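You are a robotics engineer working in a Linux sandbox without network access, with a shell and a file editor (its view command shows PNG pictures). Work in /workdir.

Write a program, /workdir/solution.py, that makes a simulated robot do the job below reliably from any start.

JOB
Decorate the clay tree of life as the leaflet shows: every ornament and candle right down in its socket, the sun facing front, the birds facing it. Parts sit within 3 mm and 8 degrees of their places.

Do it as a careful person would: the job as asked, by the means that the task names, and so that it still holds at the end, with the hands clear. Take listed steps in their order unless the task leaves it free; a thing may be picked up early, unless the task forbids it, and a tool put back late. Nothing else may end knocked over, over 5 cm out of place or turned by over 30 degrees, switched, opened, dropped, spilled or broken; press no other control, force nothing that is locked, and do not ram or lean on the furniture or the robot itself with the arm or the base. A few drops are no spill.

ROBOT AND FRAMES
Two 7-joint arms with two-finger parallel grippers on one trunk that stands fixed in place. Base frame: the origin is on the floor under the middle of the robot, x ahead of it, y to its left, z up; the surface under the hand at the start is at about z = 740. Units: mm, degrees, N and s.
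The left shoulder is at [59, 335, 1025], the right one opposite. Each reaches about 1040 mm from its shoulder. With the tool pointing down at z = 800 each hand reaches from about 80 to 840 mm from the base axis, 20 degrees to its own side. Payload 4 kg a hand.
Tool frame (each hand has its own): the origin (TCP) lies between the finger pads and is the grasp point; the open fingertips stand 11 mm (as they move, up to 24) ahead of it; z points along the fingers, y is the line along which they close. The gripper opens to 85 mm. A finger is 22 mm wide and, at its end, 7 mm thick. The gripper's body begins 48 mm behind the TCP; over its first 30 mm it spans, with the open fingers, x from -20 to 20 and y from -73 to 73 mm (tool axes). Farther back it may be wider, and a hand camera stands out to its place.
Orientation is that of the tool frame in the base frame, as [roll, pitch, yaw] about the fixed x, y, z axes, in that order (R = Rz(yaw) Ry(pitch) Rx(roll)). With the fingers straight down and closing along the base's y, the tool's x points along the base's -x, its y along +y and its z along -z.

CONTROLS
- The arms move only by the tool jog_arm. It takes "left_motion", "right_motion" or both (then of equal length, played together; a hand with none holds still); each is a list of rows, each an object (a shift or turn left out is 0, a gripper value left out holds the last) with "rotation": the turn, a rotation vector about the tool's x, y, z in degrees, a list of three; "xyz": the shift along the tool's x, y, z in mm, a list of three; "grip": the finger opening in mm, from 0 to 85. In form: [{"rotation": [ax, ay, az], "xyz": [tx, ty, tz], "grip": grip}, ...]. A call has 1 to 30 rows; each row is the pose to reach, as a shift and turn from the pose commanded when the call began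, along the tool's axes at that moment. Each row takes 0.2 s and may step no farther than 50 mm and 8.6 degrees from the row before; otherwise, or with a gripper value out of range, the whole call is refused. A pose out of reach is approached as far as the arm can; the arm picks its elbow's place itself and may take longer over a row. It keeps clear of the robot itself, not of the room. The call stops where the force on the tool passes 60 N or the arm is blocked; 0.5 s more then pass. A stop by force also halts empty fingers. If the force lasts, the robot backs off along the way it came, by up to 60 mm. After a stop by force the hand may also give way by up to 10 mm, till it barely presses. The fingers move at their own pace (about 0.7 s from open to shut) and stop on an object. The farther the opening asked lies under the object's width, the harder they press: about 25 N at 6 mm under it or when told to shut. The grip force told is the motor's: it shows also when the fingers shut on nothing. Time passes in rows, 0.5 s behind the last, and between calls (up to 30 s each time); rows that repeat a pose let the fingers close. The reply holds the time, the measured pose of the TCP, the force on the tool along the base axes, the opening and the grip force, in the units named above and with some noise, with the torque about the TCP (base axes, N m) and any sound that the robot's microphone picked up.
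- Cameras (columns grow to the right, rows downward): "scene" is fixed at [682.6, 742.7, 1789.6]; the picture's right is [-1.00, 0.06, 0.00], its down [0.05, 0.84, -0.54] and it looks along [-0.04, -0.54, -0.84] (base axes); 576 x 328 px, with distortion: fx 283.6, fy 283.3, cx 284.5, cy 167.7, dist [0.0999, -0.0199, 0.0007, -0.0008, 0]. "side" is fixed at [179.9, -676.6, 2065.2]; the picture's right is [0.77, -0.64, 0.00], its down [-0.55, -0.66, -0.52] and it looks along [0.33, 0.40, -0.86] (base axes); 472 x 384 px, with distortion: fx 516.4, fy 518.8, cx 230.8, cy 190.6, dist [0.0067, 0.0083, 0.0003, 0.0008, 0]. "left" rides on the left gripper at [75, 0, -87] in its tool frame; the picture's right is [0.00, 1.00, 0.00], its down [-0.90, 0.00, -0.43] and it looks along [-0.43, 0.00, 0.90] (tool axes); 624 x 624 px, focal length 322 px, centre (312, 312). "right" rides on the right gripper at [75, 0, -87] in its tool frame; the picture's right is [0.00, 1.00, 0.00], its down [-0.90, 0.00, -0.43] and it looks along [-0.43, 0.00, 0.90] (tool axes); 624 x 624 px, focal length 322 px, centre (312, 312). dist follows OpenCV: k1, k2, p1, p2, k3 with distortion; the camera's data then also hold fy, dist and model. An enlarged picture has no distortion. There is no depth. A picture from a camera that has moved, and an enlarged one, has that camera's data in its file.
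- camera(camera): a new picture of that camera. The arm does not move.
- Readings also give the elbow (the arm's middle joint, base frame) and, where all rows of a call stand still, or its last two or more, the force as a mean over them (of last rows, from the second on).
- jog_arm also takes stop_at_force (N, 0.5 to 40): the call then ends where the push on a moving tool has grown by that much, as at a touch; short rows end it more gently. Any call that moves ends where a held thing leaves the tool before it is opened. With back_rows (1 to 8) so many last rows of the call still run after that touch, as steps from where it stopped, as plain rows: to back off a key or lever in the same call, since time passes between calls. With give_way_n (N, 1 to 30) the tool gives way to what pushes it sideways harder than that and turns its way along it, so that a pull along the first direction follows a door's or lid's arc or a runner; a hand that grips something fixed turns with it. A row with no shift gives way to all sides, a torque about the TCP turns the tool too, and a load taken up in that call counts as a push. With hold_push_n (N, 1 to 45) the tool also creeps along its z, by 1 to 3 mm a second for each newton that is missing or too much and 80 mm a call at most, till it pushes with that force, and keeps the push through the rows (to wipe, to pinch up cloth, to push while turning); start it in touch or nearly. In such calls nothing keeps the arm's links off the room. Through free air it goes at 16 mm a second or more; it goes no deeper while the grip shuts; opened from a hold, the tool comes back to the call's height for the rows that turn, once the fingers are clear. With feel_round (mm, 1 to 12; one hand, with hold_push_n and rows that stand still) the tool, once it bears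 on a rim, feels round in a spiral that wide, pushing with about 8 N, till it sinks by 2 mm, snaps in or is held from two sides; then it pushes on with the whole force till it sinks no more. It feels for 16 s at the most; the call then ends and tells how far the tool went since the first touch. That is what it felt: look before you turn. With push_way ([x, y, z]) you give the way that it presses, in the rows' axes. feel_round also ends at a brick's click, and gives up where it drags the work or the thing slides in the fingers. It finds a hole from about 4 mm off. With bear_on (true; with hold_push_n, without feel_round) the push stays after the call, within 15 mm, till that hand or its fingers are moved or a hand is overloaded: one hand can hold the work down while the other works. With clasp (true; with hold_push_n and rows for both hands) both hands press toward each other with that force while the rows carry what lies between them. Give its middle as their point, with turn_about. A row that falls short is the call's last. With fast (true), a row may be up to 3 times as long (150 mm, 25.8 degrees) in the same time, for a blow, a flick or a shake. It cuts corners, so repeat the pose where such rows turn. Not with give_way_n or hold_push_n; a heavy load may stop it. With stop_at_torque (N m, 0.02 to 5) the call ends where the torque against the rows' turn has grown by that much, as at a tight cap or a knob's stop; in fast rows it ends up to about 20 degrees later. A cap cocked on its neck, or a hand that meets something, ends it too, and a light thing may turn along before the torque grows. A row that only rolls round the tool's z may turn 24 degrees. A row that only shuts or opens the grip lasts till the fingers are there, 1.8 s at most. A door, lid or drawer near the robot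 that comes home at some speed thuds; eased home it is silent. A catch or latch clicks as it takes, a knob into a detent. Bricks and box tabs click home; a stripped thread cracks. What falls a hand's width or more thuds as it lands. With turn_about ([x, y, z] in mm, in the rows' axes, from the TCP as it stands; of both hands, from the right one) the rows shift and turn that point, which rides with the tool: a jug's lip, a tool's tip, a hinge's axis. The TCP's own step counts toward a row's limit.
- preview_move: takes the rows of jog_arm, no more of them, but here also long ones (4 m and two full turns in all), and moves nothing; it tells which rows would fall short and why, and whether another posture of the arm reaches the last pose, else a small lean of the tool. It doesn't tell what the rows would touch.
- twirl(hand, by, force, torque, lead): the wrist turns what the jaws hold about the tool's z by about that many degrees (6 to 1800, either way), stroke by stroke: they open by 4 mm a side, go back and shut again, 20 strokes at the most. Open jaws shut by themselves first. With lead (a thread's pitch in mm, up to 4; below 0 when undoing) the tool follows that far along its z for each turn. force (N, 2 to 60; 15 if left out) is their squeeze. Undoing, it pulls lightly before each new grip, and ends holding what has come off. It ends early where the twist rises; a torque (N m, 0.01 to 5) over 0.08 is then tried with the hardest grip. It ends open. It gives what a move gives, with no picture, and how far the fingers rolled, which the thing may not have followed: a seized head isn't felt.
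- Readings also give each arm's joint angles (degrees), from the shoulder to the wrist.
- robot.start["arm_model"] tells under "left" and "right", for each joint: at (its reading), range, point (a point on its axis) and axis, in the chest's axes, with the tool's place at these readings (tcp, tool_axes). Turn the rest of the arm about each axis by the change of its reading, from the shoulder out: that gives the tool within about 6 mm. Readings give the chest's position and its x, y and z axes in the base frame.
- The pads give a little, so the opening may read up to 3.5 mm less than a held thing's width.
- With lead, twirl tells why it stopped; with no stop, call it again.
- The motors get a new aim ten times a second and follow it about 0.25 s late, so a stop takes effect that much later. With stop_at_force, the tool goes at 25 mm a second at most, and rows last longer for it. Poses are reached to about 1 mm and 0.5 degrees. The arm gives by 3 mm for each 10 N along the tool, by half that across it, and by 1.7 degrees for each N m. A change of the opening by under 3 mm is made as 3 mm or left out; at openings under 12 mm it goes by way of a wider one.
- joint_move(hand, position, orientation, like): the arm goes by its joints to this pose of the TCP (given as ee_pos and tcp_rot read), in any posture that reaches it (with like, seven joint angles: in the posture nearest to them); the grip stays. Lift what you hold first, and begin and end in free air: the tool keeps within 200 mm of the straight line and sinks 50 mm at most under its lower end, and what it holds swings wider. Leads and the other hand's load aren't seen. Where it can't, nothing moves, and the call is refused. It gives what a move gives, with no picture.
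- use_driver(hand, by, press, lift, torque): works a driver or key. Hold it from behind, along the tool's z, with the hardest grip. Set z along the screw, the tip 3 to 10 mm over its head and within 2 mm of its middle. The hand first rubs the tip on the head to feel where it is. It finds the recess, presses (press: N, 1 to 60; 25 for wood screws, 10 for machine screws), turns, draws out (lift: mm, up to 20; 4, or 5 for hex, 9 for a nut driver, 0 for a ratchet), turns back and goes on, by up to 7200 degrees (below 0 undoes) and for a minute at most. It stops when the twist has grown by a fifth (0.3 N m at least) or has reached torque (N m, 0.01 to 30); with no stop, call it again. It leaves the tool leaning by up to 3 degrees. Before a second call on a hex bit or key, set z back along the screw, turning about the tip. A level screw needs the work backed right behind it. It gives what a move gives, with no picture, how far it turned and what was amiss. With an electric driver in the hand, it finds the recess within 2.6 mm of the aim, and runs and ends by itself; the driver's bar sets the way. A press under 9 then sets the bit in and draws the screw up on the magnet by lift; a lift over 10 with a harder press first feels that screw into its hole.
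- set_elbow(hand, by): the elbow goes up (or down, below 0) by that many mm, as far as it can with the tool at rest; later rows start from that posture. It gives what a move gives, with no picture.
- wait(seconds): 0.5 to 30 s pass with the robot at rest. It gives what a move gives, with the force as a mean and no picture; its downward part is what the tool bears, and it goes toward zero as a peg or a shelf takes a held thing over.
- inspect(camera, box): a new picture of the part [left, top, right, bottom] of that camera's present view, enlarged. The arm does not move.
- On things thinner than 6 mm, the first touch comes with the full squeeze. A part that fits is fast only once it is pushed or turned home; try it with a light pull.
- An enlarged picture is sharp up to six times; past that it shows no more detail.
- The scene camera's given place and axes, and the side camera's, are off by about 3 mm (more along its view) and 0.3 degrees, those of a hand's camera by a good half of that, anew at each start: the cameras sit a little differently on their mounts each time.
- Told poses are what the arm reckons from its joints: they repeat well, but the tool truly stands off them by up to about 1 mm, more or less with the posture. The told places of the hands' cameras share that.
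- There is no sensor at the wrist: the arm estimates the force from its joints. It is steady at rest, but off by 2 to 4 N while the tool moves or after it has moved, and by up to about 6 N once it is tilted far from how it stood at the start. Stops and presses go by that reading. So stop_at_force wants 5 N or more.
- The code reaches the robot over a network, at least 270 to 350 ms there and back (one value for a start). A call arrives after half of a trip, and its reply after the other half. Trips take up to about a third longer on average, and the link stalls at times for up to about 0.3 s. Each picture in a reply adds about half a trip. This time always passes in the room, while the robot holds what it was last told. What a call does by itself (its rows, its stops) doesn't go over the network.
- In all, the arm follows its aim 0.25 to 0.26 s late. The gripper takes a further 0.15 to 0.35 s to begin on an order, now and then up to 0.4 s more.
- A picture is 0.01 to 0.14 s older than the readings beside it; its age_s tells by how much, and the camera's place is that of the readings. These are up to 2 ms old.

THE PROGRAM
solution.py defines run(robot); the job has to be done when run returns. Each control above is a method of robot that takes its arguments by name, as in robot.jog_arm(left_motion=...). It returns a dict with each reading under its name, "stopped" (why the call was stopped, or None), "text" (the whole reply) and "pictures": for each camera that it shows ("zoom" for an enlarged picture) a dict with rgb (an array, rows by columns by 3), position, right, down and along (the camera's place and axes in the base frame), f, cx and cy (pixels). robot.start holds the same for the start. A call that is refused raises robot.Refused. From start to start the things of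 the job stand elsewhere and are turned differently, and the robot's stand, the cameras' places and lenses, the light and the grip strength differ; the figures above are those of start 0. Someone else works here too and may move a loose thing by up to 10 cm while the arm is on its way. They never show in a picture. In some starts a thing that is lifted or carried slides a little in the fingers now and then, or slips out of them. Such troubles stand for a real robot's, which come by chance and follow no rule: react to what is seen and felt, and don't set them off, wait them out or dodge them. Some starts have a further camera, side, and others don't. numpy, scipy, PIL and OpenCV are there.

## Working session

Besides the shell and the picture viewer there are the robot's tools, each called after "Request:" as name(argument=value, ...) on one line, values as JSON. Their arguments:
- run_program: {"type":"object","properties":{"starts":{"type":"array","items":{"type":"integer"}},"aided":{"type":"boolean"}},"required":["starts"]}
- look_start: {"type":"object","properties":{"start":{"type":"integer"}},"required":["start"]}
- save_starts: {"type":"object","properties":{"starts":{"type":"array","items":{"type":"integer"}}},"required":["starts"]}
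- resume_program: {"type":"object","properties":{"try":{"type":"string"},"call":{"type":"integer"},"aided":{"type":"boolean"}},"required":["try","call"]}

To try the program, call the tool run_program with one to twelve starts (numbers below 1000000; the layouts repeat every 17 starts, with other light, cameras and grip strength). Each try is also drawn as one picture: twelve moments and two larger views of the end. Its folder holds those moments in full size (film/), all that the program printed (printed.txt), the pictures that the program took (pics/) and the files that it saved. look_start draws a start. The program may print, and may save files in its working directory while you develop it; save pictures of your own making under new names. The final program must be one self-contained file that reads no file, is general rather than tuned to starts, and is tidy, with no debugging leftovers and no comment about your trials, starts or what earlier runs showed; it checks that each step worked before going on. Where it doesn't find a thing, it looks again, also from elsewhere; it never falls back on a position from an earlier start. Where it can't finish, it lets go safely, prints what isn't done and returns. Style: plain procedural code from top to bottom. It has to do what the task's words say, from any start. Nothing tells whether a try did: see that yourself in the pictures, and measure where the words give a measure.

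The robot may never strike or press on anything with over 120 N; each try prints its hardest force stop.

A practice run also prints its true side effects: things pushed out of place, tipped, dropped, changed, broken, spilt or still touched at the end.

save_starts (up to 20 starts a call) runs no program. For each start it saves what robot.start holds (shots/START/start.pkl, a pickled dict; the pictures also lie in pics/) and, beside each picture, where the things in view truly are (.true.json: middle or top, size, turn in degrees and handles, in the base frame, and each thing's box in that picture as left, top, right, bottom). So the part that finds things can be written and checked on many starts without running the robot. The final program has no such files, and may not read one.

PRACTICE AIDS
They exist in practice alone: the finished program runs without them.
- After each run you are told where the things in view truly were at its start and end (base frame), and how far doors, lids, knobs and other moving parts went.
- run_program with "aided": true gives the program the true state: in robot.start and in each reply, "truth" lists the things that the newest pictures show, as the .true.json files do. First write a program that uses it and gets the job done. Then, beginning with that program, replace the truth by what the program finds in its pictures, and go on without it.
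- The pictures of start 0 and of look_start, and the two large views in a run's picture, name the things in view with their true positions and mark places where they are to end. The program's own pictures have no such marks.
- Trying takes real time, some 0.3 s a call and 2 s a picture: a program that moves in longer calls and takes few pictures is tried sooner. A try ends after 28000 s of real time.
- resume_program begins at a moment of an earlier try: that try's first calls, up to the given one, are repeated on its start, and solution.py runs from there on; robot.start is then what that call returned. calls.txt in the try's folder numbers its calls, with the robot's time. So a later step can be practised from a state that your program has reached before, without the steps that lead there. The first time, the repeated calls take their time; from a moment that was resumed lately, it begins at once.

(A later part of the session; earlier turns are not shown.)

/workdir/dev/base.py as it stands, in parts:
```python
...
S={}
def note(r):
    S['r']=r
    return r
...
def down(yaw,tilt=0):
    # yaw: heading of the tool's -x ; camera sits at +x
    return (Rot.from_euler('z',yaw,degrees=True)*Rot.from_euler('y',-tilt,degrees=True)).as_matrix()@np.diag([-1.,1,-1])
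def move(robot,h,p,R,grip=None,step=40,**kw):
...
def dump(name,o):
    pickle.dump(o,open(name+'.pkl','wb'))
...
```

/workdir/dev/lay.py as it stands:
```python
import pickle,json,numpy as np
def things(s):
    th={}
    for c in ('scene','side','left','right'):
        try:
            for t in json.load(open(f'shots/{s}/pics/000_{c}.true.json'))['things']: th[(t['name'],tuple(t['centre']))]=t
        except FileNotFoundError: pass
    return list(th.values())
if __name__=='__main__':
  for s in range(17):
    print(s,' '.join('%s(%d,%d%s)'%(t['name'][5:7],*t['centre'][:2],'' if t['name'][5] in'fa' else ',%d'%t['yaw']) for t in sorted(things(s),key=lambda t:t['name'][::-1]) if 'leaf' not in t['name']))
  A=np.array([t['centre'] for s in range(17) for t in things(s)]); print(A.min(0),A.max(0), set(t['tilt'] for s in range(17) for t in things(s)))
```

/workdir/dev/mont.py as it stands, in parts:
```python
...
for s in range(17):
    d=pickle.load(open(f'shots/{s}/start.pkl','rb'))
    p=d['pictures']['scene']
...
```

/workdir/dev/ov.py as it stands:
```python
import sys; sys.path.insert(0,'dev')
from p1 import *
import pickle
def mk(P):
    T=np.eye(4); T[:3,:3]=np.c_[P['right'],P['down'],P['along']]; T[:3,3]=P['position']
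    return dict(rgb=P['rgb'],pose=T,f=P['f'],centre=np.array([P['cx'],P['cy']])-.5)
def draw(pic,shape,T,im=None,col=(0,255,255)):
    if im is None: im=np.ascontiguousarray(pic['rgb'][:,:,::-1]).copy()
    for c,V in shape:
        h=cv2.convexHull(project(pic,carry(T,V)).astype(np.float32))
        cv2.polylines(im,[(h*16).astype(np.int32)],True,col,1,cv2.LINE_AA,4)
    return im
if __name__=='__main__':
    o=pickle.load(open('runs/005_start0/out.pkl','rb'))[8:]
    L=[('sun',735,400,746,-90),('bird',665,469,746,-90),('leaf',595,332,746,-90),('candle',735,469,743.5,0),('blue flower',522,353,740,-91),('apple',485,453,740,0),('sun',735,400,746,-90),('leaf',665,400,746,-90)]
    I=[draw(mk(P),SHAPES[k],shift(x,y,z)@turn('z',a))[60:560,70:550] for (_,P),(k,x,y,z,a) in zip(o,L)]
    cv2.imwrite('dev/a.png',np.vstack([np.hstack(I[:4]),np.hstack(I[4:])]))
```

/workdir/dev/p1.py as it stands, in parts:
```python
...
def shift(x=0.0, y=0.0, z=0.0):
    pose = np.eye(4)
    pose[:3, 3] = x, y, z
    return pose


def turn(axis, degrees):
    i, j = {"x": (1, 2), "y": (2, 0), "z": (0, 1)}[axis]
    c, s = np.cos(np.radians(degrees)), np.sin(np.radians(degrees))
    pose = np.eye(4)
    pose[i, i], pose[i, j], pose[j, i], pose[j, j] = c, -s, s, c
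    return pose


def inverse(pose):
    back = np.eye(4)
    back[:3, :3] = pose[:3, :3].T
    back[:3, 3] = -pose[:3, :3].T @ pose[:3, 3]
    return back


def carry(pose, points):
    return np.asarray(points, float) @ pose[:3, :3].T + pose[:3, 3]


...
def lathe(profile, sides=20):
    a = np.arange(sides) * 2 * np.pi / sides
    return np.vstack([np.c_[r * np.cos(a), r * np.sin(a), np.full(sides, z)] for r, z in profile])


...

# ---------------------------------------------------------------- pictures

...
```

View /workdir/dev/a.png

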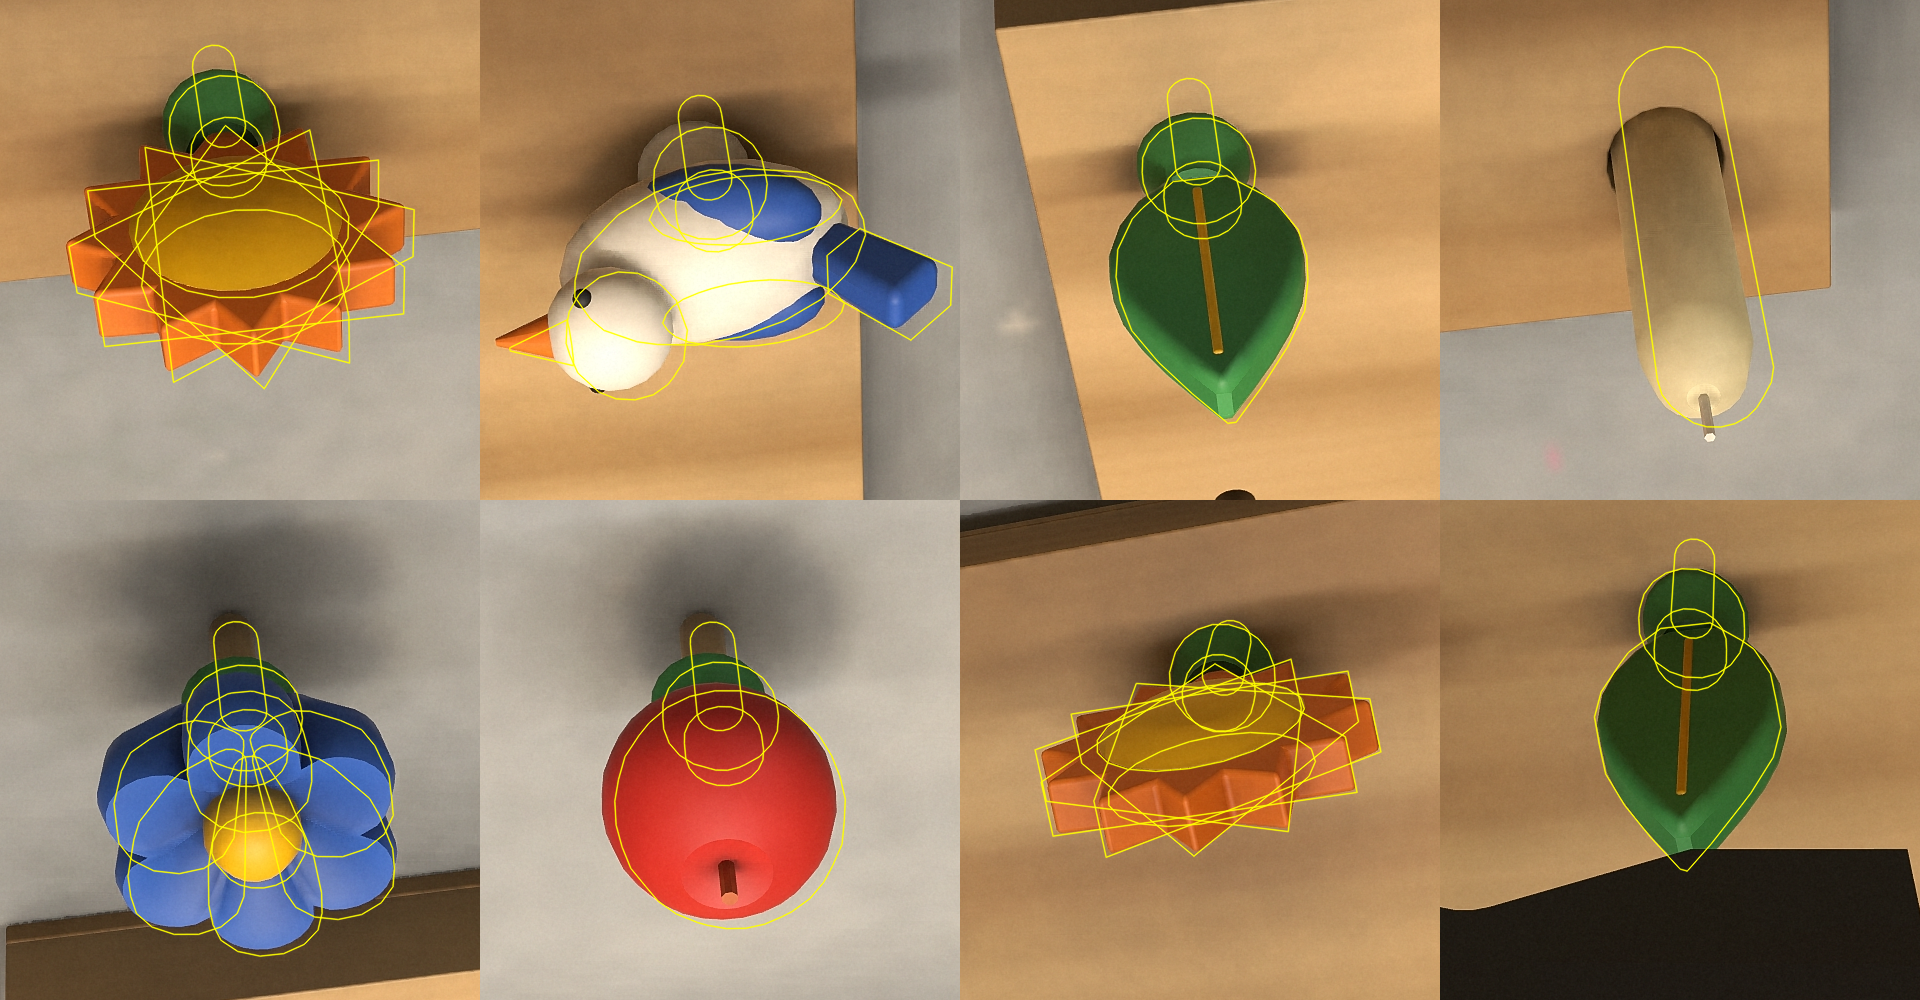

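```bash
cd /workdir; cat > dev/col.py <<'E'
import sys; sys.path.insert(0,'dev')
from ov import *
from lay import things
def ground(pic,z=740):
    h,w=pic['rgb'].shape[:2]; v,u=np.mgrid[:h,:w]
    d=np.dstack([(u-pic['centre'][0])/pic['f'],(v-pic['centre'][1])/pic['f'],np.ones((h,w))])@pic['pose'][:3,:3].T
    return pic['pose'][:3,3]+d*((z-pic['pose'][2,3])/d[...,2:])
A=[];C=[]
for s in range(34):
    d=pickle.load(open(f'shots/{s}/start.pkl','rb')); th=things(s)
    X=np.array([t['centre'] for t in th])
    for c in('left','right'):
        pic=mk(d['pictures'][c]); G=ground(pic); im=cv2.GaussianBlur(pic['rgb'].astype(np.float32),(0,0),.8)
        m=(G[...,0]>X[:,0].min()-10)&(G[...,0]<X[:,0].max())&(G[...,1]>X[:,1].min()-10)&(G[...,1]<X[:,1].max()+10)&(im.max(2)>45)
        L=np.log(im+4); ch=np.dstack([L[...,0]-L[...,1],L[...,2]-L[...,1]])
        g=m&(np.abs(ch).max(2)<.25); w=np.median(L[g],0)
        if s<6 or s>28: print(s,c,np.exp(w).round(),end='; ')
        L=L-w; gr=np.abs(cv2.Laplacian(cv2.GaussianBlur(L,(0,0),1),-1)).max(2)+sum(np.abs(cv2.Sobel(L[...,2]-L[...,0],-1,*k))/8 for k in((1,0),(0,1)))
        m&=gr<.06
        A.append(L[m]); C.append(im[m])
A=np.vstack(A);C=np.vstack(C)
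def plot(x,y,rx,ry,n=800):
    i=((x-rx[0])/(rx[1]-rx[0])*n).astype(int);j=((y-ry[0])/(ry[1]-ry[0])*n).astype(int); k=(i>=0)&(i<n)&(j>=0)&(j<n)
    im=np.zeros((n,n,3),np.uint8); im[j[k],i[k]]=C[k][:,::-1]
    for v in np.arange(-4,4,.5):
        a=int((v-rx[0])/(rx[1]-rx[0])*n);b=int((v-ry[0])/(ry[1]-ry[0])*n)
        cv2.line(im,(a,0),(a,n),(70,70,70));cv2.line(im,(0,b),(n,b),(70,70,70));cv2.putText(im,str(v),(a,12),0,.4,(255,255,255));cv2.putText(im,str(v),(0,b),0,.4,(255,255,255))
    return im
cv2.imwrite('dev/a.png',np.hstack([plot(A[:,0]-A[:,1],A[:,2]-A[:,1],(-1.2,2),(-2.2,1)),plot(A[:,0]-A[:,2],A.max(1),(-1.5,2.5),(-1.5,1))]))
E
python3 dev/col.py
```

```text
0 left [174. 165. 152.]; 0 right [171. 163. 149.]; 1 left [189. 180. 165.]; 1 right [171. 166. 155.]; 2 left [168. 158. 145.]; 2 right [144. 133. 118.]; 3 left [181. 166. 152.]; 3 right [166. 154. 139.]; 4 left [191. 187. 171.]; 4 right [155. 142. 128.]; 5 left [182. 165. 143.]; 5 right [161. 152. 137.]; 29 left [174. 167. 156.]; 29 right [166. 155. 140.]; 30 left [171. 155. 137.]; 30 right [143. 136. 122.]; 31 left [160. 160. 148.]; 31 right [174. 169. 155.]; 32 left [135. 125. 112.]; 32 right [161. 153. 141.]; 33 left [172. 160. 143.]; 33 right [179. 166. 152.]; 
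```

View /workdir/dev/a.png

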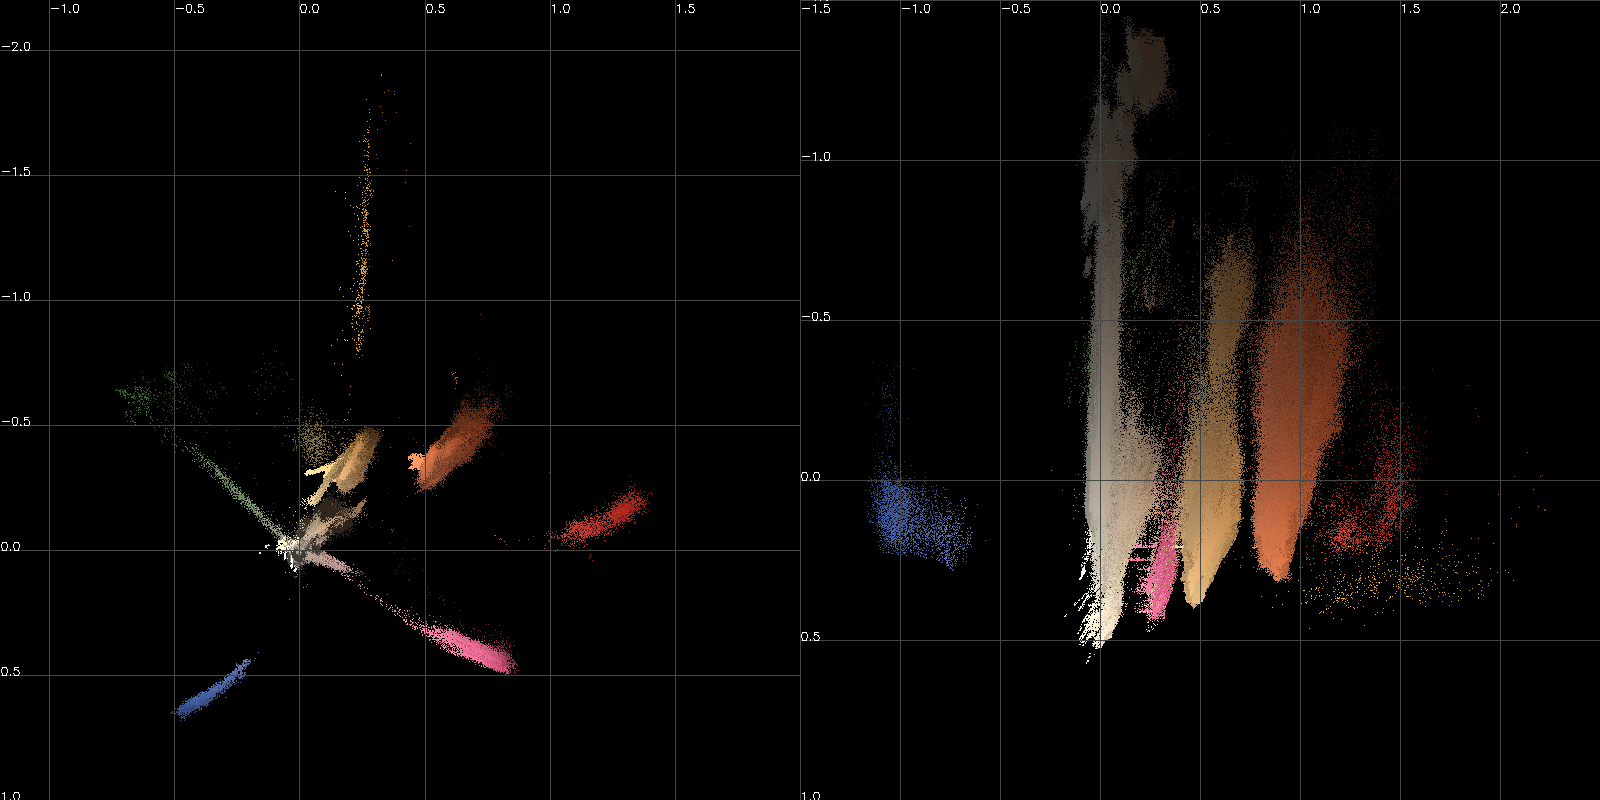

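```bash
cd /workdir; cat dev/base.py > solution.py; cat >> solution.py <<'E'
def run(robot):
    note(robot.start)
    out=[]
    def snap(h):
        out.append((h,S['r'],robot.inspect(camera=h,box=[84,0,540,456])['pictures']['zoom']))
    for h,s in (('left',1),('right',-1)):
        move(robot,h,[420,s*420,1070],down(s*15,10)); snap(h)
    for h,s in (('left',1),('right',-1)):
        for p,a in (([640,400,1050],10),([640,130,1050],-10),([420,140,1070],-10)):
            move(robot,h,[p[0],s*p[1],p[2]],down(s*a,10)); snap(h)
        move(robot,h,[420,s*420,1070],down(s*15,10))
    out=[(h,{k:v for k,v in r.items() if k!='pictures'},P) for h,r,P in out]
    dump('out',out)
    r=robot.preview_move(left_motion=[dict(xyz=[-100,0,100],rotation=[0,0,-90]),dict(xyz=[-100,0,100],rotation=[0,0,-200]),dict(xyz=[-700,0,100],rotation=[0,0,-200]),dict(xyz=[0,0,0],rotation=[0,0,-100]),dict(xyz=[0,0,0],rotation=[0,0,60])])
    r2=robot.preview_move(left_motion=[dict(xyz=[-100,0,100],rotation=[0,0,-90])])
    open('pre.txt','w').write(str(r)+'\n'+str(r2))
E
```

```text
(no output)
```

Request:
run_program(starts=[1,3,5,7,9,13])

```text
start 1: the program ran to its end; ended at 28 s after 20 calls; force stops 0; side effects: none; picture: runs/008_start1/film.png
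truly, at the start (base frame, mm): clay tree middle [657.0, 142.0, 832.0], turned 107.0 degrees; clay apple middle [682.0, 598.0, 764.0], turned 178.0 degrees; clay apple middle [737.0, -326.0, 764.0], turned 0.0 degrees; clay flower middle [465.0, 393.0, 762.0], turned -53.0 degrees; clay flower middle [472.0, -167.0, 762.0], turned 14.0 degrees; clay leaf middle [566.0, 379.0, 776.0], turned -93.0 degrees; clay leaf middle [561.0, -107.0, 776.0], turned -98.0 degrees; clay flower middle [483.0, 240.0, 762.0], turned -22.0 degrees; clay flower middle [785.0, -147.0, 762.0], turned 78.0 degrees; clay flower middle [621.0, 602.0, 762.0], turned -11.0 degrees; clay flower middle [486.0, 160.0, 762.0], turned -145.0 degrees; clay leaf middle [639.0, 444.0, 776.0], turned -93.0 degrees; clay leaf middle [699.0, -127.0, 776.0], turned -98.0 degrees; clay sun middle [709.0, 440.0, 778.0], turned -93.0 degrees; clay bird middle [642.0, 512.0, 773.0], turned -93.0 degrees; clay bird middle [621.0, -183.0, 773.0], turned -98.0 degrees
truly, at the end (base frame, mm): clay tree middle [657.0, 142.0, 832.0], turned 107.0 degrees; clay apple middle [682.0, 598.0, 764.0], turned 178.0 degrees; clay apple middle [737.0, -326.0, 764.0], turned 0.0 degrees; clay flower middle [465.0, 393.0, 762.0], turned -53.0 degrees; clay flower middle [472.0, -167.0, 762.0], turned 14.0 degrees; clay leaf middle [566.0, 379.0, 776.0], turned -93.0 degrees; clay leaf middle [561.0, -107.0, 776.0], turned -98.0 degrees; clay flower middle [483.0, 240.0, 762.0], turned -22.0 degrees; clay flower middle [785.0, -147.0, 762.0], turned 78.0 degrees; clay flower middle [621.0, 602.0, 762.0], turned -11.0 degrees; clay flower middle [486.0, 160.0, 762.0], turned -145.0 degrees; clay leaf middle [639.0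, 444.0, 776.0], turned -93.0 degrees; clay leaf middle [699.0, -127.0, 776.0], turned -98.0 degrees; clay sun middle [709.0, 440.0, 778.0], turned -93.0 degrees; clay bird middle [642.0, 512.0, 773.0], turned -93.0 degrees; clay bird middle [621.0, -183.0, 773.0], turned -98.0 degrees

start 3: the program ran to its end; ended at 33 s after 20 calls; force stops 0; side effects: none; picture: runs/008_start3/film.png
truly, at the start (base frame, mm): clay tree middle [681.0, -93.0, 832.0], turned -165.0 degrees; clay apple middle [566.0, 358.0, 764.0], turned -33.0 degrees; clay apple middle [626.0, -237.0, 750.0], turned -136.0 degrees; clay flower middle [807.0, 99.0, 762.0], turned -113.0 degrees; clay flower middle [823.0, -289.0, 762.0], turned 132.0 degrees; clay leaf middle [595.0, 235.0, 776.0], turned -91.0 degrees; clay leaf middle [595.0, -282.0, 776.0], turned -90.0 degrees; clay flower middle [823.0, 297.0, 762.0], turned 118.0 degrees; clay flower middle [512.0, -350.0, 762.0], turned -15.0 degrees; clay flower middle [554.0, 88.0, 762.0], turned -39.0 degrees; clay flower middle [703.0, -520.0, 762.0], turned -169.0 degrees; clay leaf middle [666.0, 302.0, 776.0], turned -91.0 degrees; clay leaf middle [735.0, -282.0, 776.0], turned -90.0 degrees; clay sun middle [736.0, 300.0, 778.0], turned -91.0 degrees; clay bird middle [668.0, 371.0, 773.0], turned -91.0 degrees; clay bird middle [665.0, -349.0, 773.0], turned -90.0 degrees
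truly, at the end (base frame, mm): clay tree middle [681.0, -93.0, 832.0], turned -165.0 degrees; clay apple middle [566.0, 358.0, 764.0], turned -33.0 degrees; clay apple middle [626.0, -237.0, 750.0], turned -136.0 degrees; clay flower middle [807.0, 99.0, 762.0], turned -113.0 degrees; clay flower middle [823.0, -289.0, 762.0], turned 132.0 degrees; clay leaf middle [595.0, 235.0, 776.0], turned -91.0 degrees; clay leaf middle [595.0, -282.0, 776.0], turned -90.0 degrees; clay flower middle [823.0, 297.0, 762.0], turned 118.0 degrees; clay flower middle [512.0, -350.0, 762.0], turned -15.0 degrees; clay flower middle [554.0, 88.0, 762.0], turned -39.0 degrees; clay flower middle [703.0, -520.0, 762.0], turned -169.0 degrees; clay leaf middle [666.0, 302.0, 776.0], turned -91.0 degrees; clay leaf middle [735.0, -282.0, 776.0], turned -90.0 degrees; clay sun middle [736.0, 300.0, 778.0], turned -91.0 degrees; clay bird middle [668.0, 371.0, 773.0], turned -91.0 degrees; clay bird middle [665.0, -349.0, 773.0], turned -90.0 degrees

start 5: the program ran to its end; ended at 29 s after 20 calls; force stops 0; side effects: none; picture: runs/008_start5/film.png
truly, at the start (base frame, mm): clay tree middle [635.0, 125.0, 832.0], turned -90.0 degrees; clay apple middle [839.0, 519.0, 764.0], turned 177.0 degrees; clay apple middle [794.0, -74.0, 764.0], turned 144.0 degrees; clay flower middle [498.0, 275.0, 762.0], turned -61.0 degrees; clay flower middle [748.0, -142.0, 762.0], turned -116.0 degrees; clay leaf middle [624.0, 362.0, 776.0], turned -81.0 degrees; clay leaf middle [525.0, -96.0, 776.0], turned -115.0 degrees; clay flower middle [483.0, 165.0, 762.0], turned 119.0 degrees; clay flower middle [765.0, 1.0, 762.0], turned 100.0 degrees; clay flower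 middle [483.0, 397.0, 762.0], turned -109.0 degrees; clay flower middle [495.0, -284.0, 752.0], turned 127.0 degrees; clay leaf middle [683.0, 440.0, 776.0], turned -81.0 degrees; clay leaf middle [652.0, -155.0, 776.0], turned -115.0 degrees; clay sun middle [752.0, 451.0, 778.0], turned -81.0 degrees; clay bird middle [672.0, 508.0, 773.0], turned -81.0 degrees; clay bird middle [560.0, -186.0, 773.0], turned -115.0 degrees
truly, at the end (base frame, mm): clay tree middle [635.0, 125.0, 832.0], turned -90.0 degrees; clay apple middle [839.0, 519.0, 764.0], turned 177.0 degrees; clay apple middle [794.0, -74.0, 764.0], turned 144.0 degrees; clay flower middle [498.0, 275.0, 762.0], turned -61.0 degrees; clay flower middle [748.0, -142.0, 762.0], turned -116.0 degrees; clay leaf middle [624.0, 362.0, 776.0], turned -81.0 degrees; clay leaf middle [525.0, -96.0, 776.0], turned -115.0 degrees; clay flower middle [483.0, 165.0, 762.0], turned 119.0 degrees; clay flower middle [765.0, 1.0, 762.0], turned 100.0 degrees; clay flower middle [483.0, 397.0, 762.0], turned -109.0 degrees; clay flower middle [495.0, -284.0, 752.0], turned 127.0 degrees; clay leaf middle [683.0, 440.0, 776.0], turned -81.0 degrees; clay leaf middle [652.0, -155.0, 776.0], turned -115.0 degrees; clay sun middle [752.0, 451.0, 778.0], turned -81.0 degrees; clay bird middle [672.0, 508.0, 773.0], turned -81.0 degrees; clay bird middle [560.0, -186.0, 773.0], turned -115.0 degrees

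start 7: the program ran to its end; ended at 32 s after 20 calls; force stops 0; side effects: none; picture: runs/008_start7/film.png
truly, at the start (base frame, mm): clay tree middle [611.0, -46.0, 832.0], turned -94.0 degrees; clay apple middle [705.0, 386.0, 764.0], turned 73.0 degrees; clay apple middle [780.0, -437.0, 750.0], turned 123.0 degrees; clay flower middle [755.0, -81.0, 762.0], turned -91.0 degrees; clay flower middle [729.0, -556.0, 762.0], turned -75.0 degrees; clay leaf middle [545.0, 182.0, 776.0], turned -90.0 degrees; clay leaf middle [610.0, -299.0, 776.0], turned -97.0 degrees; clay flower middle [503.0, 383.0, 762.0], turned -64.0 degrees; clay flower middle [536.0, -522.0, 762.0], turned -169.0 degrees; clay flower middle [569.0, 395.0, 762.0], turned -137.0 degrees; clay flower middle [437.0, -55.0, 762.0], turned 13.0 degrees; clay leaf middle [615.0, 250.0, 776.0], turned -90.0 degrees; clay leaf middle [749.0, -315.0, 776.0], turned -97.0 degrees; clay sun middle [685.0, 250.0, 778.0], turned -90.0 degrees; clay bird middle [615.0, 319.0, 773.0], turned -90.0 degrees; clay bird middle [671.0, -373.0, 773.0], turned -97.0 degrees
truly, at the end (base frame, mm): clay tree middle [611.0, -46.0, 832.0], turned -94.0 degrees; clay apple middle [705.0, 386.0, 764.0], turned 73.0 degrees; clay apple middle [780.0, -437.0, 750.0], turned 123.0 degrees; clay flower middle [755.0, -81.0, 762.0], turned -91.0 degrees; clay flower middle [729.0, -556.0, 762.0], turned -75.0 degrees; clay leaf middle [545.0, 182.0, 776.0], turned -90.0 degrees; clay leaf middle [610.0, -299.0, 776.0], turned -97.0 degrees; clay flower middle [503.0, 383.0, 762.0], turned -64.0 degrees; clay flower middle [536.0, -522.0, 762.0], turned -169.0 degrees; clay flower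 middle [569.0, 395.0, 762.0], turned -137.0 degrees; clay flower middle [437.0, -55.0, 762.0], turned 13.0 degrees; clay leaf middle [615.0, 250.0, 776.0], turned -90.0 degrees; clay leaf middle [749.0, -315.0, 776.0], turned -97.0 degrees; clay sun middle [685.0, 250.0, 778.0], turned -90.0 degrees; clay bird middle [615.0, 319.0, 773.0], turned -90.0 degrees; clay bird middle [671.0, -373.0, 773.0], turned -97.0 degrees

start 9: the program ran to its end; ended at 28 s after 20 calls; force stops 0; side effects: none; picture: runs/008_start9/film.png
truly, at the start (base frame, mm): clay tree middle [535.0, 125.0, 832.0], turned -90.0 degrees; clay apple middle [501.0, 458.0, 764.0], turned -87.0 degrees; clay apple middle [362.0, -162.0, 764.0], turned -135.0 degrees; clay flower middle [693.0, 176.0, 762.0], turned -23.0 degrees; clay flower middle [392.0, 120.0, 762.0], turned -6.0 degrees; clay leaf middle [522.0, 396.0, 776.0], turned -99.0 degrees; clay leaf middle [482.0, -195.0, 776.0], turned -53.0 degrees; clay flower middle [358.0, 291.0, 762.0], turned 144.0 degrees; clay flower middle [643.0, -288.0, 752.0], turned -179.0 degrees; clay flower middle [345.0, 207.0, 762.0], turned 109.0 degrees; clay flower middle [374.0, -35.0, 762.0], turned -172.0 degrees; clay leaf middle [603.0, 452.0, 776.0], turned -99.0 degrees; clay leaf middle [594.0, -111.0, 776.0], turned -53.0 degrees; clay sun middle [672.0, 441.0, 778.0], turned -99.0 degrees; clay bird middle [614.0, 520.0, 773.0], turned -99.0 degrees; clay bird middle [578.0, -206.0, 773.0], turned -53.0 degrees
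truly, at the end (base frame, mm): clay tree middle [535.0, 125.0, 832.0], turned -90.0 degrees; clay apple middle [501.0, 458.0, 764.0], turned -87.0 degrees; clay apple middle [362.0, -162.0, 764.0], turned -135.0 degrees; clay flower middle [693.0, 176.0, 762.0], turned -23.0 degrees; clay flower middle [392.0, 120.0, 762.0], turned -6.0 degrees; clay leaf middle [522.0, 396.0, 776.0], turned -99.0 degrees; clay leaf middle [482.0, -195.0, 776.0], turned -53.0 degrees; clay flower middle [358.0, 291.0, 762.0], turned 144.0 degrees; clay flower middle [643.0, -288.0, 752.0], turned -179.0 degrees; clay flower middle [345.0, 207.0, 762.0], turned 109.0 degrees; clay flower middle [374.0, -35.0, 762.0], turned -172.0 degrees; clay leaf middle [603.0, 452.0, 776.0], turned -99.0 degrees; clay leaf middle [594.0, -111.0, 776.0], turned -53.0 degrees; clay sun middle [672.0, 441.0, 778.0], turned -99.0 degrees; clay bird middle [614.0, 520.0, 773.0], turned -99.0 degrees; clay bird middle [578.0, -206.0, 773.0], turned -53.0 degrees

start 13: the program ran to its end; ended at 33 s after 20 calls; force stops 0; side effects: none; picture: runs/008_start13/film.png
truly, at the start (base frame, mm): clay tree middle [617.0, 128.0, 832.0], turned -78.0 degrees; clay apple middle [831.0, 388.0, 764.0], turned -76.0 degrees; clay apple middle [418.0, -165.0, 764.0], turned -170.0 degrees; clay flower middle [393.0, 216.0, 762.0], turned -92.0 degrees; clay flower middle [578.0, -119.0, 768.0], turned -92.0 degrees; clay leaf middle [483.0, 363.0, 776.0], turned -91.0 degrees; clay leaf middle [508.0, -117.0, 776.0], turned -92.0 degrees; clay flower middle [523.0, 575.0, 762.0], turned 146.0 degrees; clay flower middle [596.0, -339.0, 762.0], turned 113.0 degrees; clay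 flower middle [410.0, 452.0, 762.0], turned -119.0 degrees; clay flower middle [717.0, -170.0, 762.0], turned -171.0 degrees; clay leaf middle [554.0, 430.0, 776.0], turned -91.0 degrees; clay leaf middle [648.0, -122.0, 776.0], turned -92.0 degrees; clay sun middle [624.0, 429.0, 778.0], turned -91.0 degrees; clay bird middle [555.0, 499.0, 773.0], turned -91.0 degrees; clay bird middle [576.0, -186.0, 773.0], turned -92.0 degrees
truly, at the end (base frame, mm): clay tree middle [617.0, 128.0, 832.0], turned -78.0 degrees; clay apple middle [831.0, 388.0, 764.0], turned -76.0 degrees; clay apple middle [418.0, -165.0, 764.0], turned -170.0 degrees; clay flower middle [393.0, 216.0, 762.0], turned -92.0 degrees; clay flower middle [578.0, -119.0, 768.0], turned -92.0 degrees; clay leaf middle [483.0, 363.0, 776.0], turned -91.0 degrees; clay leaf middle [508.0, -117.0, 776.0], turned -92.0 degrees; clay flower middle [523.0, 575.0, 762.0], turned 146.0 degrees; clay flower middle [596.0, -339.0, 762.0], turned 113.0 degrees; clay flower middle [410.0, 452.0, 762.0], turned -119.0 degrees; clay flower middle [717.0, -170.0, 762.0], turned -171.0 degrees; clay leaf middle [554.0, 430.0, 776.0], turned -91.0 degrees; clay leaf middle [648.0, -122.0, 776.0], turned -92.0 degrees; clay sun middle [624.0, 429.0, 778.0], turned -91.0 degrees; clay bird middle [555.0, 499.0, 773.0], turned -91.0 degrees; clay bird middle [576.0, -186.0, 773.0], turned -92.0 degrees
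```

```bash
cd /workdir; cut -c1-1500 runs/008_start1/pre.txt
python3 -c "
import cv2,numpy as np,pickle
o=pickle.load(open('runs/008_start7/out.pkl','rb'))
I=[cv2.resize(p['rgb'][:,:,::-1],None,fx=.7,fy=.7,interpolation=cv2.INTER_AREA) for _,_,p in o]
cv2.imwrite('dev/a.png',np.vstack([np.hstack([I[i] for i in (1,7,4,0)]),np.hstack([I[i] for i in (5,6,3,2)])]))
"
```

```text
{'stopped': None, 'text': 'left hand would fall short: row 3, 4 (row 3: joint 4 at its end (1 is at the shoulder); short by 361.0 mm and 0.0 degrees; another posture of the arm reaches the last pose)', 'left hand would fall short': 'row 3, 4 (row 3: joint 4 at its end (1 is at the shoulder); short by 361.0 mm and 0.0 degrees; another posture of the arm reaches the last pose)', 'pictures': {}}
{'stopped': None, 'text': 'every row is in reach', 'every row is in reach': '', 'pictures': {}}
```

View /workdir/dev/a.png

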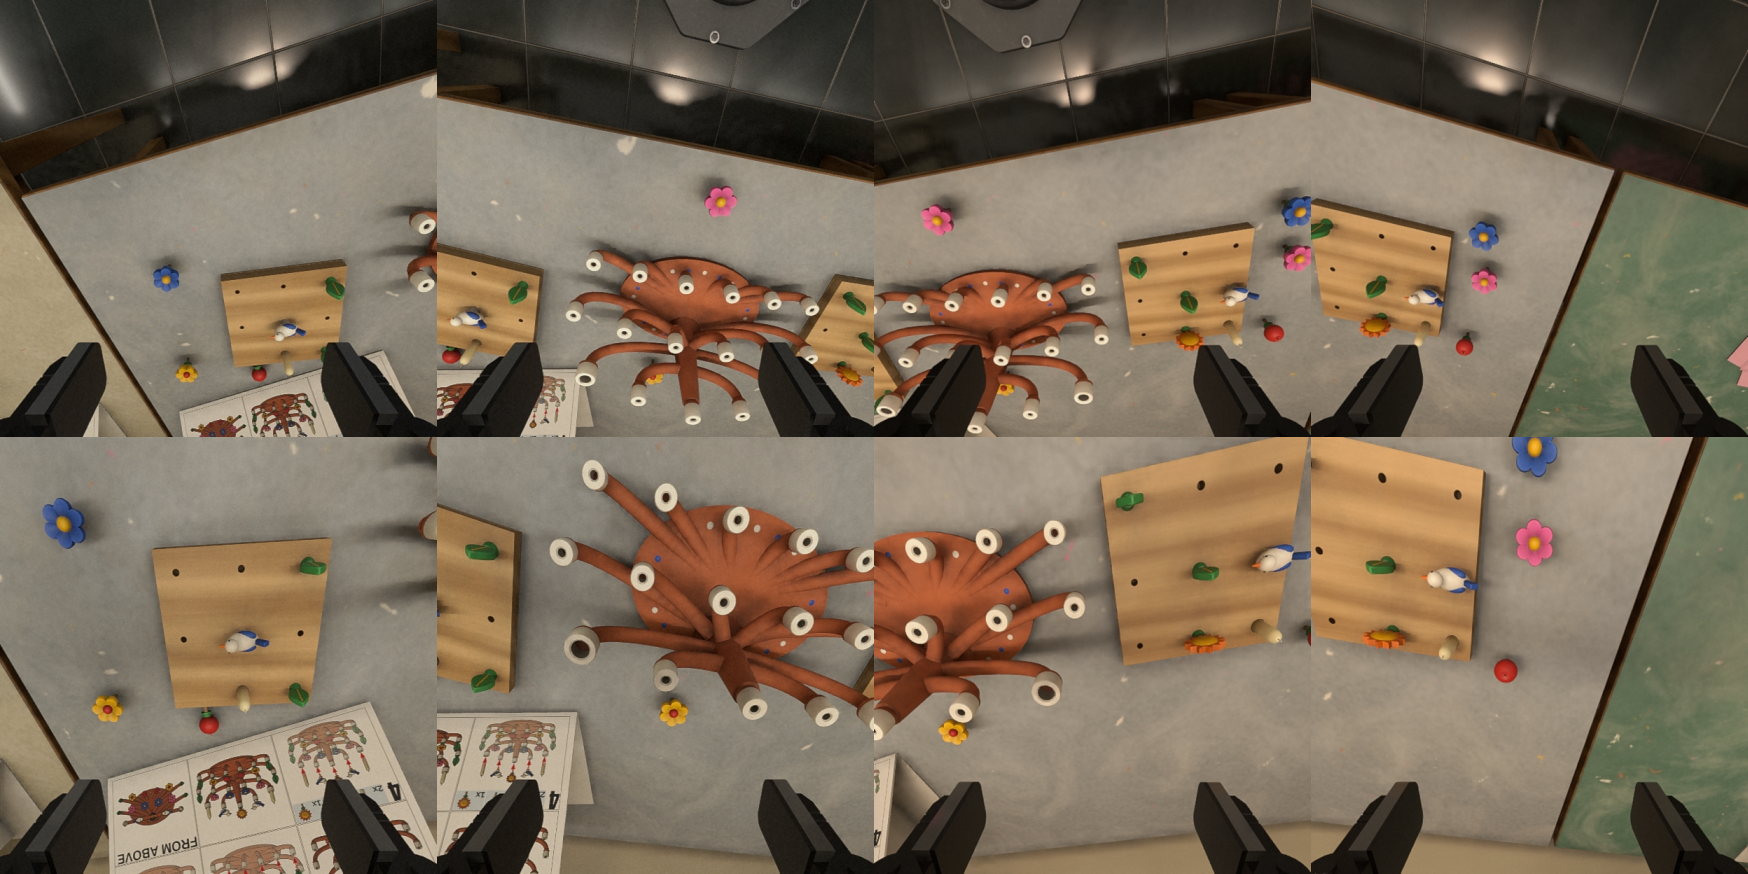

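```bash
cd /workdir; python3 - <<'E'
s=open('dev/p1.py').read()
s=s[:s.index('# ---------------------------------------------------------------- pictures')]
s+='''# The leaflet's steps in their order: the front, the middle and the back row. Each entry is
# the part, the socket's mouth in the tree's frame, and the part's turn there.
STEPS = [[(kind, (side * x, y, z), 180.0 if kind == "bird" and side > 0 else 0.0)
          for kind, x, z in row for side in ((-1, 1) if x else (1,))]
         for y, row in ((-65, (("apple", 32, 70), ("yellow flower", 94, 65), ("leaf", 154, 60))),
                        (-10, (("blue flower", 34, 125), ("pink flower", 100, 115), ("leaf", 166, 100))),
                        (45, (("sun", 0, 185), ("bird", 68, 170), ("candle", 136, 150))))]
SOCKETS = [socket for step in STEPS for socket in step]


def socket_shape(kind, mouth):
    radius, bore, height = (13.0, 7.5, 22.0) if kind == "candle" else (9.5, 3.3, 20.0)
    return [("white", lathe([(radius, -height), (radius, 0)], 24) + mouth),
            ("hole", lathe([(bore, -1.7)]) + mouth)]


def branch(mouth):
    """Points along the middle of the branch that ends under this socket."""
    x, y, z = mouth
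    root = (0, 45, z - 62) if y > -30 else (0, 10, 12)
    t = np.linspace(0, 1, 16)[:, None]
    return (1 - t) ** 2 * root + 2 * t * (1 - t) * (x, y, root[2]) + t ** 2 * (x, y, z - 22)


# ---------------------------------------------------------------- pictures

def project(pic, points):
    local = carry(inverse(pic["pose"]), points)
    return pic["f"] * local[..., :2] / np.maximum(local[..., 2:], 1.0) + pic["centre"]
'''
open('dev/p1.py','w').write(s)
E
cat > dev/t1.py <<'E'
from ov import *
o=pickle.load(open('runs/005_start0/out.pkl','rb'))
T=shift(651.3,102.5,740)@turn('z',-43.4)
I=[]
for k in (2,1,7):
    pic=mk(o[k][1]); im=draw(pic,[p for kd,m,_ in SOCKETS for p in socket_shape(kd,m)]+[('c',lathe([(80,0),(80,8)],40))],T)
    for _,m,_ in SOCKETS: cv2.polylines(im,[project(pic,carry(T,branch(m))).astype(np.int32)],False,(255,0,0))
    I.append(im[:520])
cv2.imwrite('dev/a.png',np.hstack(I))
E
python3 dev/t1.py
```

```text
(no output)
```

View /workdir/dev/a.png

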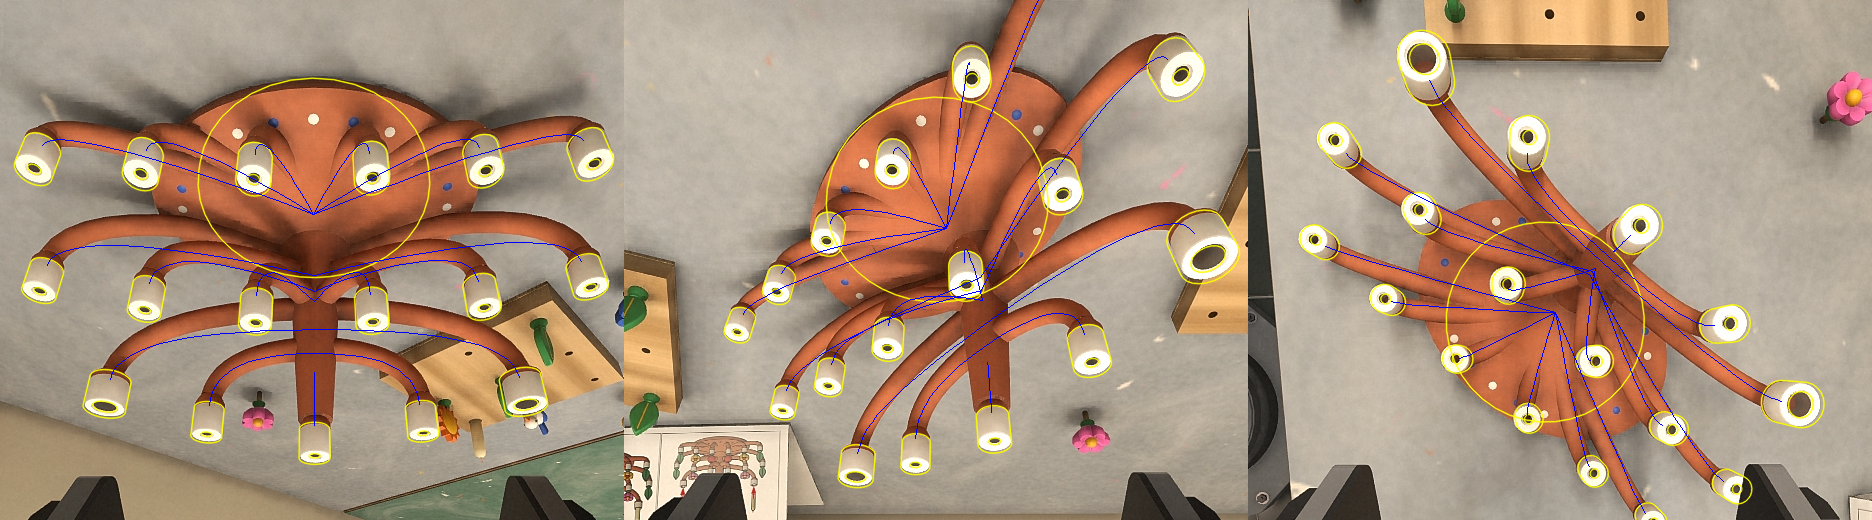

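```bash
cd /workdir; cat > dev/t1.py <<'E'
from ov import *
import json
from scipy.optimize import least_squares
P=json.load(open('runs/004_start0/pics/002_right.json')); P['rgb']=None; pic=mk(P)
im=cv2.imread('dev/leaflet.png'); H,W=im.shape[:2]; k=624/170
un=lambda x,y:np.array([90+(W-x)/k,90+(H-y)/k])-.5
U=np.array([un(286,1153),un(1582,1109),un(274.5,209),un(1561,202)])
def pose(v): return shift(v[0],v[1],741)@turn('z',v[2])@turn('y',v[3])
def f(v): return (project(pic,carry(pose(v),[(0,v[4]/2,0),(0,-v[4]/2,0),(0,v[4]/2,v[5]),(0,-v[4]/2,v[5])]))-U).ravel()
r=least_squares(f,[900,-260,0,25,330,240]); print(r.x.round(1),r.fun.round(1))
y,z=np.meshgrid(np.arange(180,-180,-.5),np.arange(270,-10,-.5))
u=project(pic,carry(pose(r.x),np.dstack([0*y,y,z]))); u=np.dstack([W-(u[...,0]+.5-90)*k,H-(u[...,1]+.5-90)*k]).astype(np.float32)
o=cv2.remap(im,u,None,1)
for v in range(-180,180,20): cv2.putText(o,str(v),(int((180-v)*2)-8,10),0,.35,(0,0,255))
for v in range(0,270,20): cv2.putText(o,str(v),(0,int((270-v)*2)+4),0,.35,(0,0,255))
cv2.imwrite('dev/a.png',o)
E
python3 dev/t1.py
```

```text
[ 925.4 -272.6    2.1   30.   426.5  305.2] [-0.2  0.2 -0.1 -0.2  0.2 -0.2  0.1  0.2]
```

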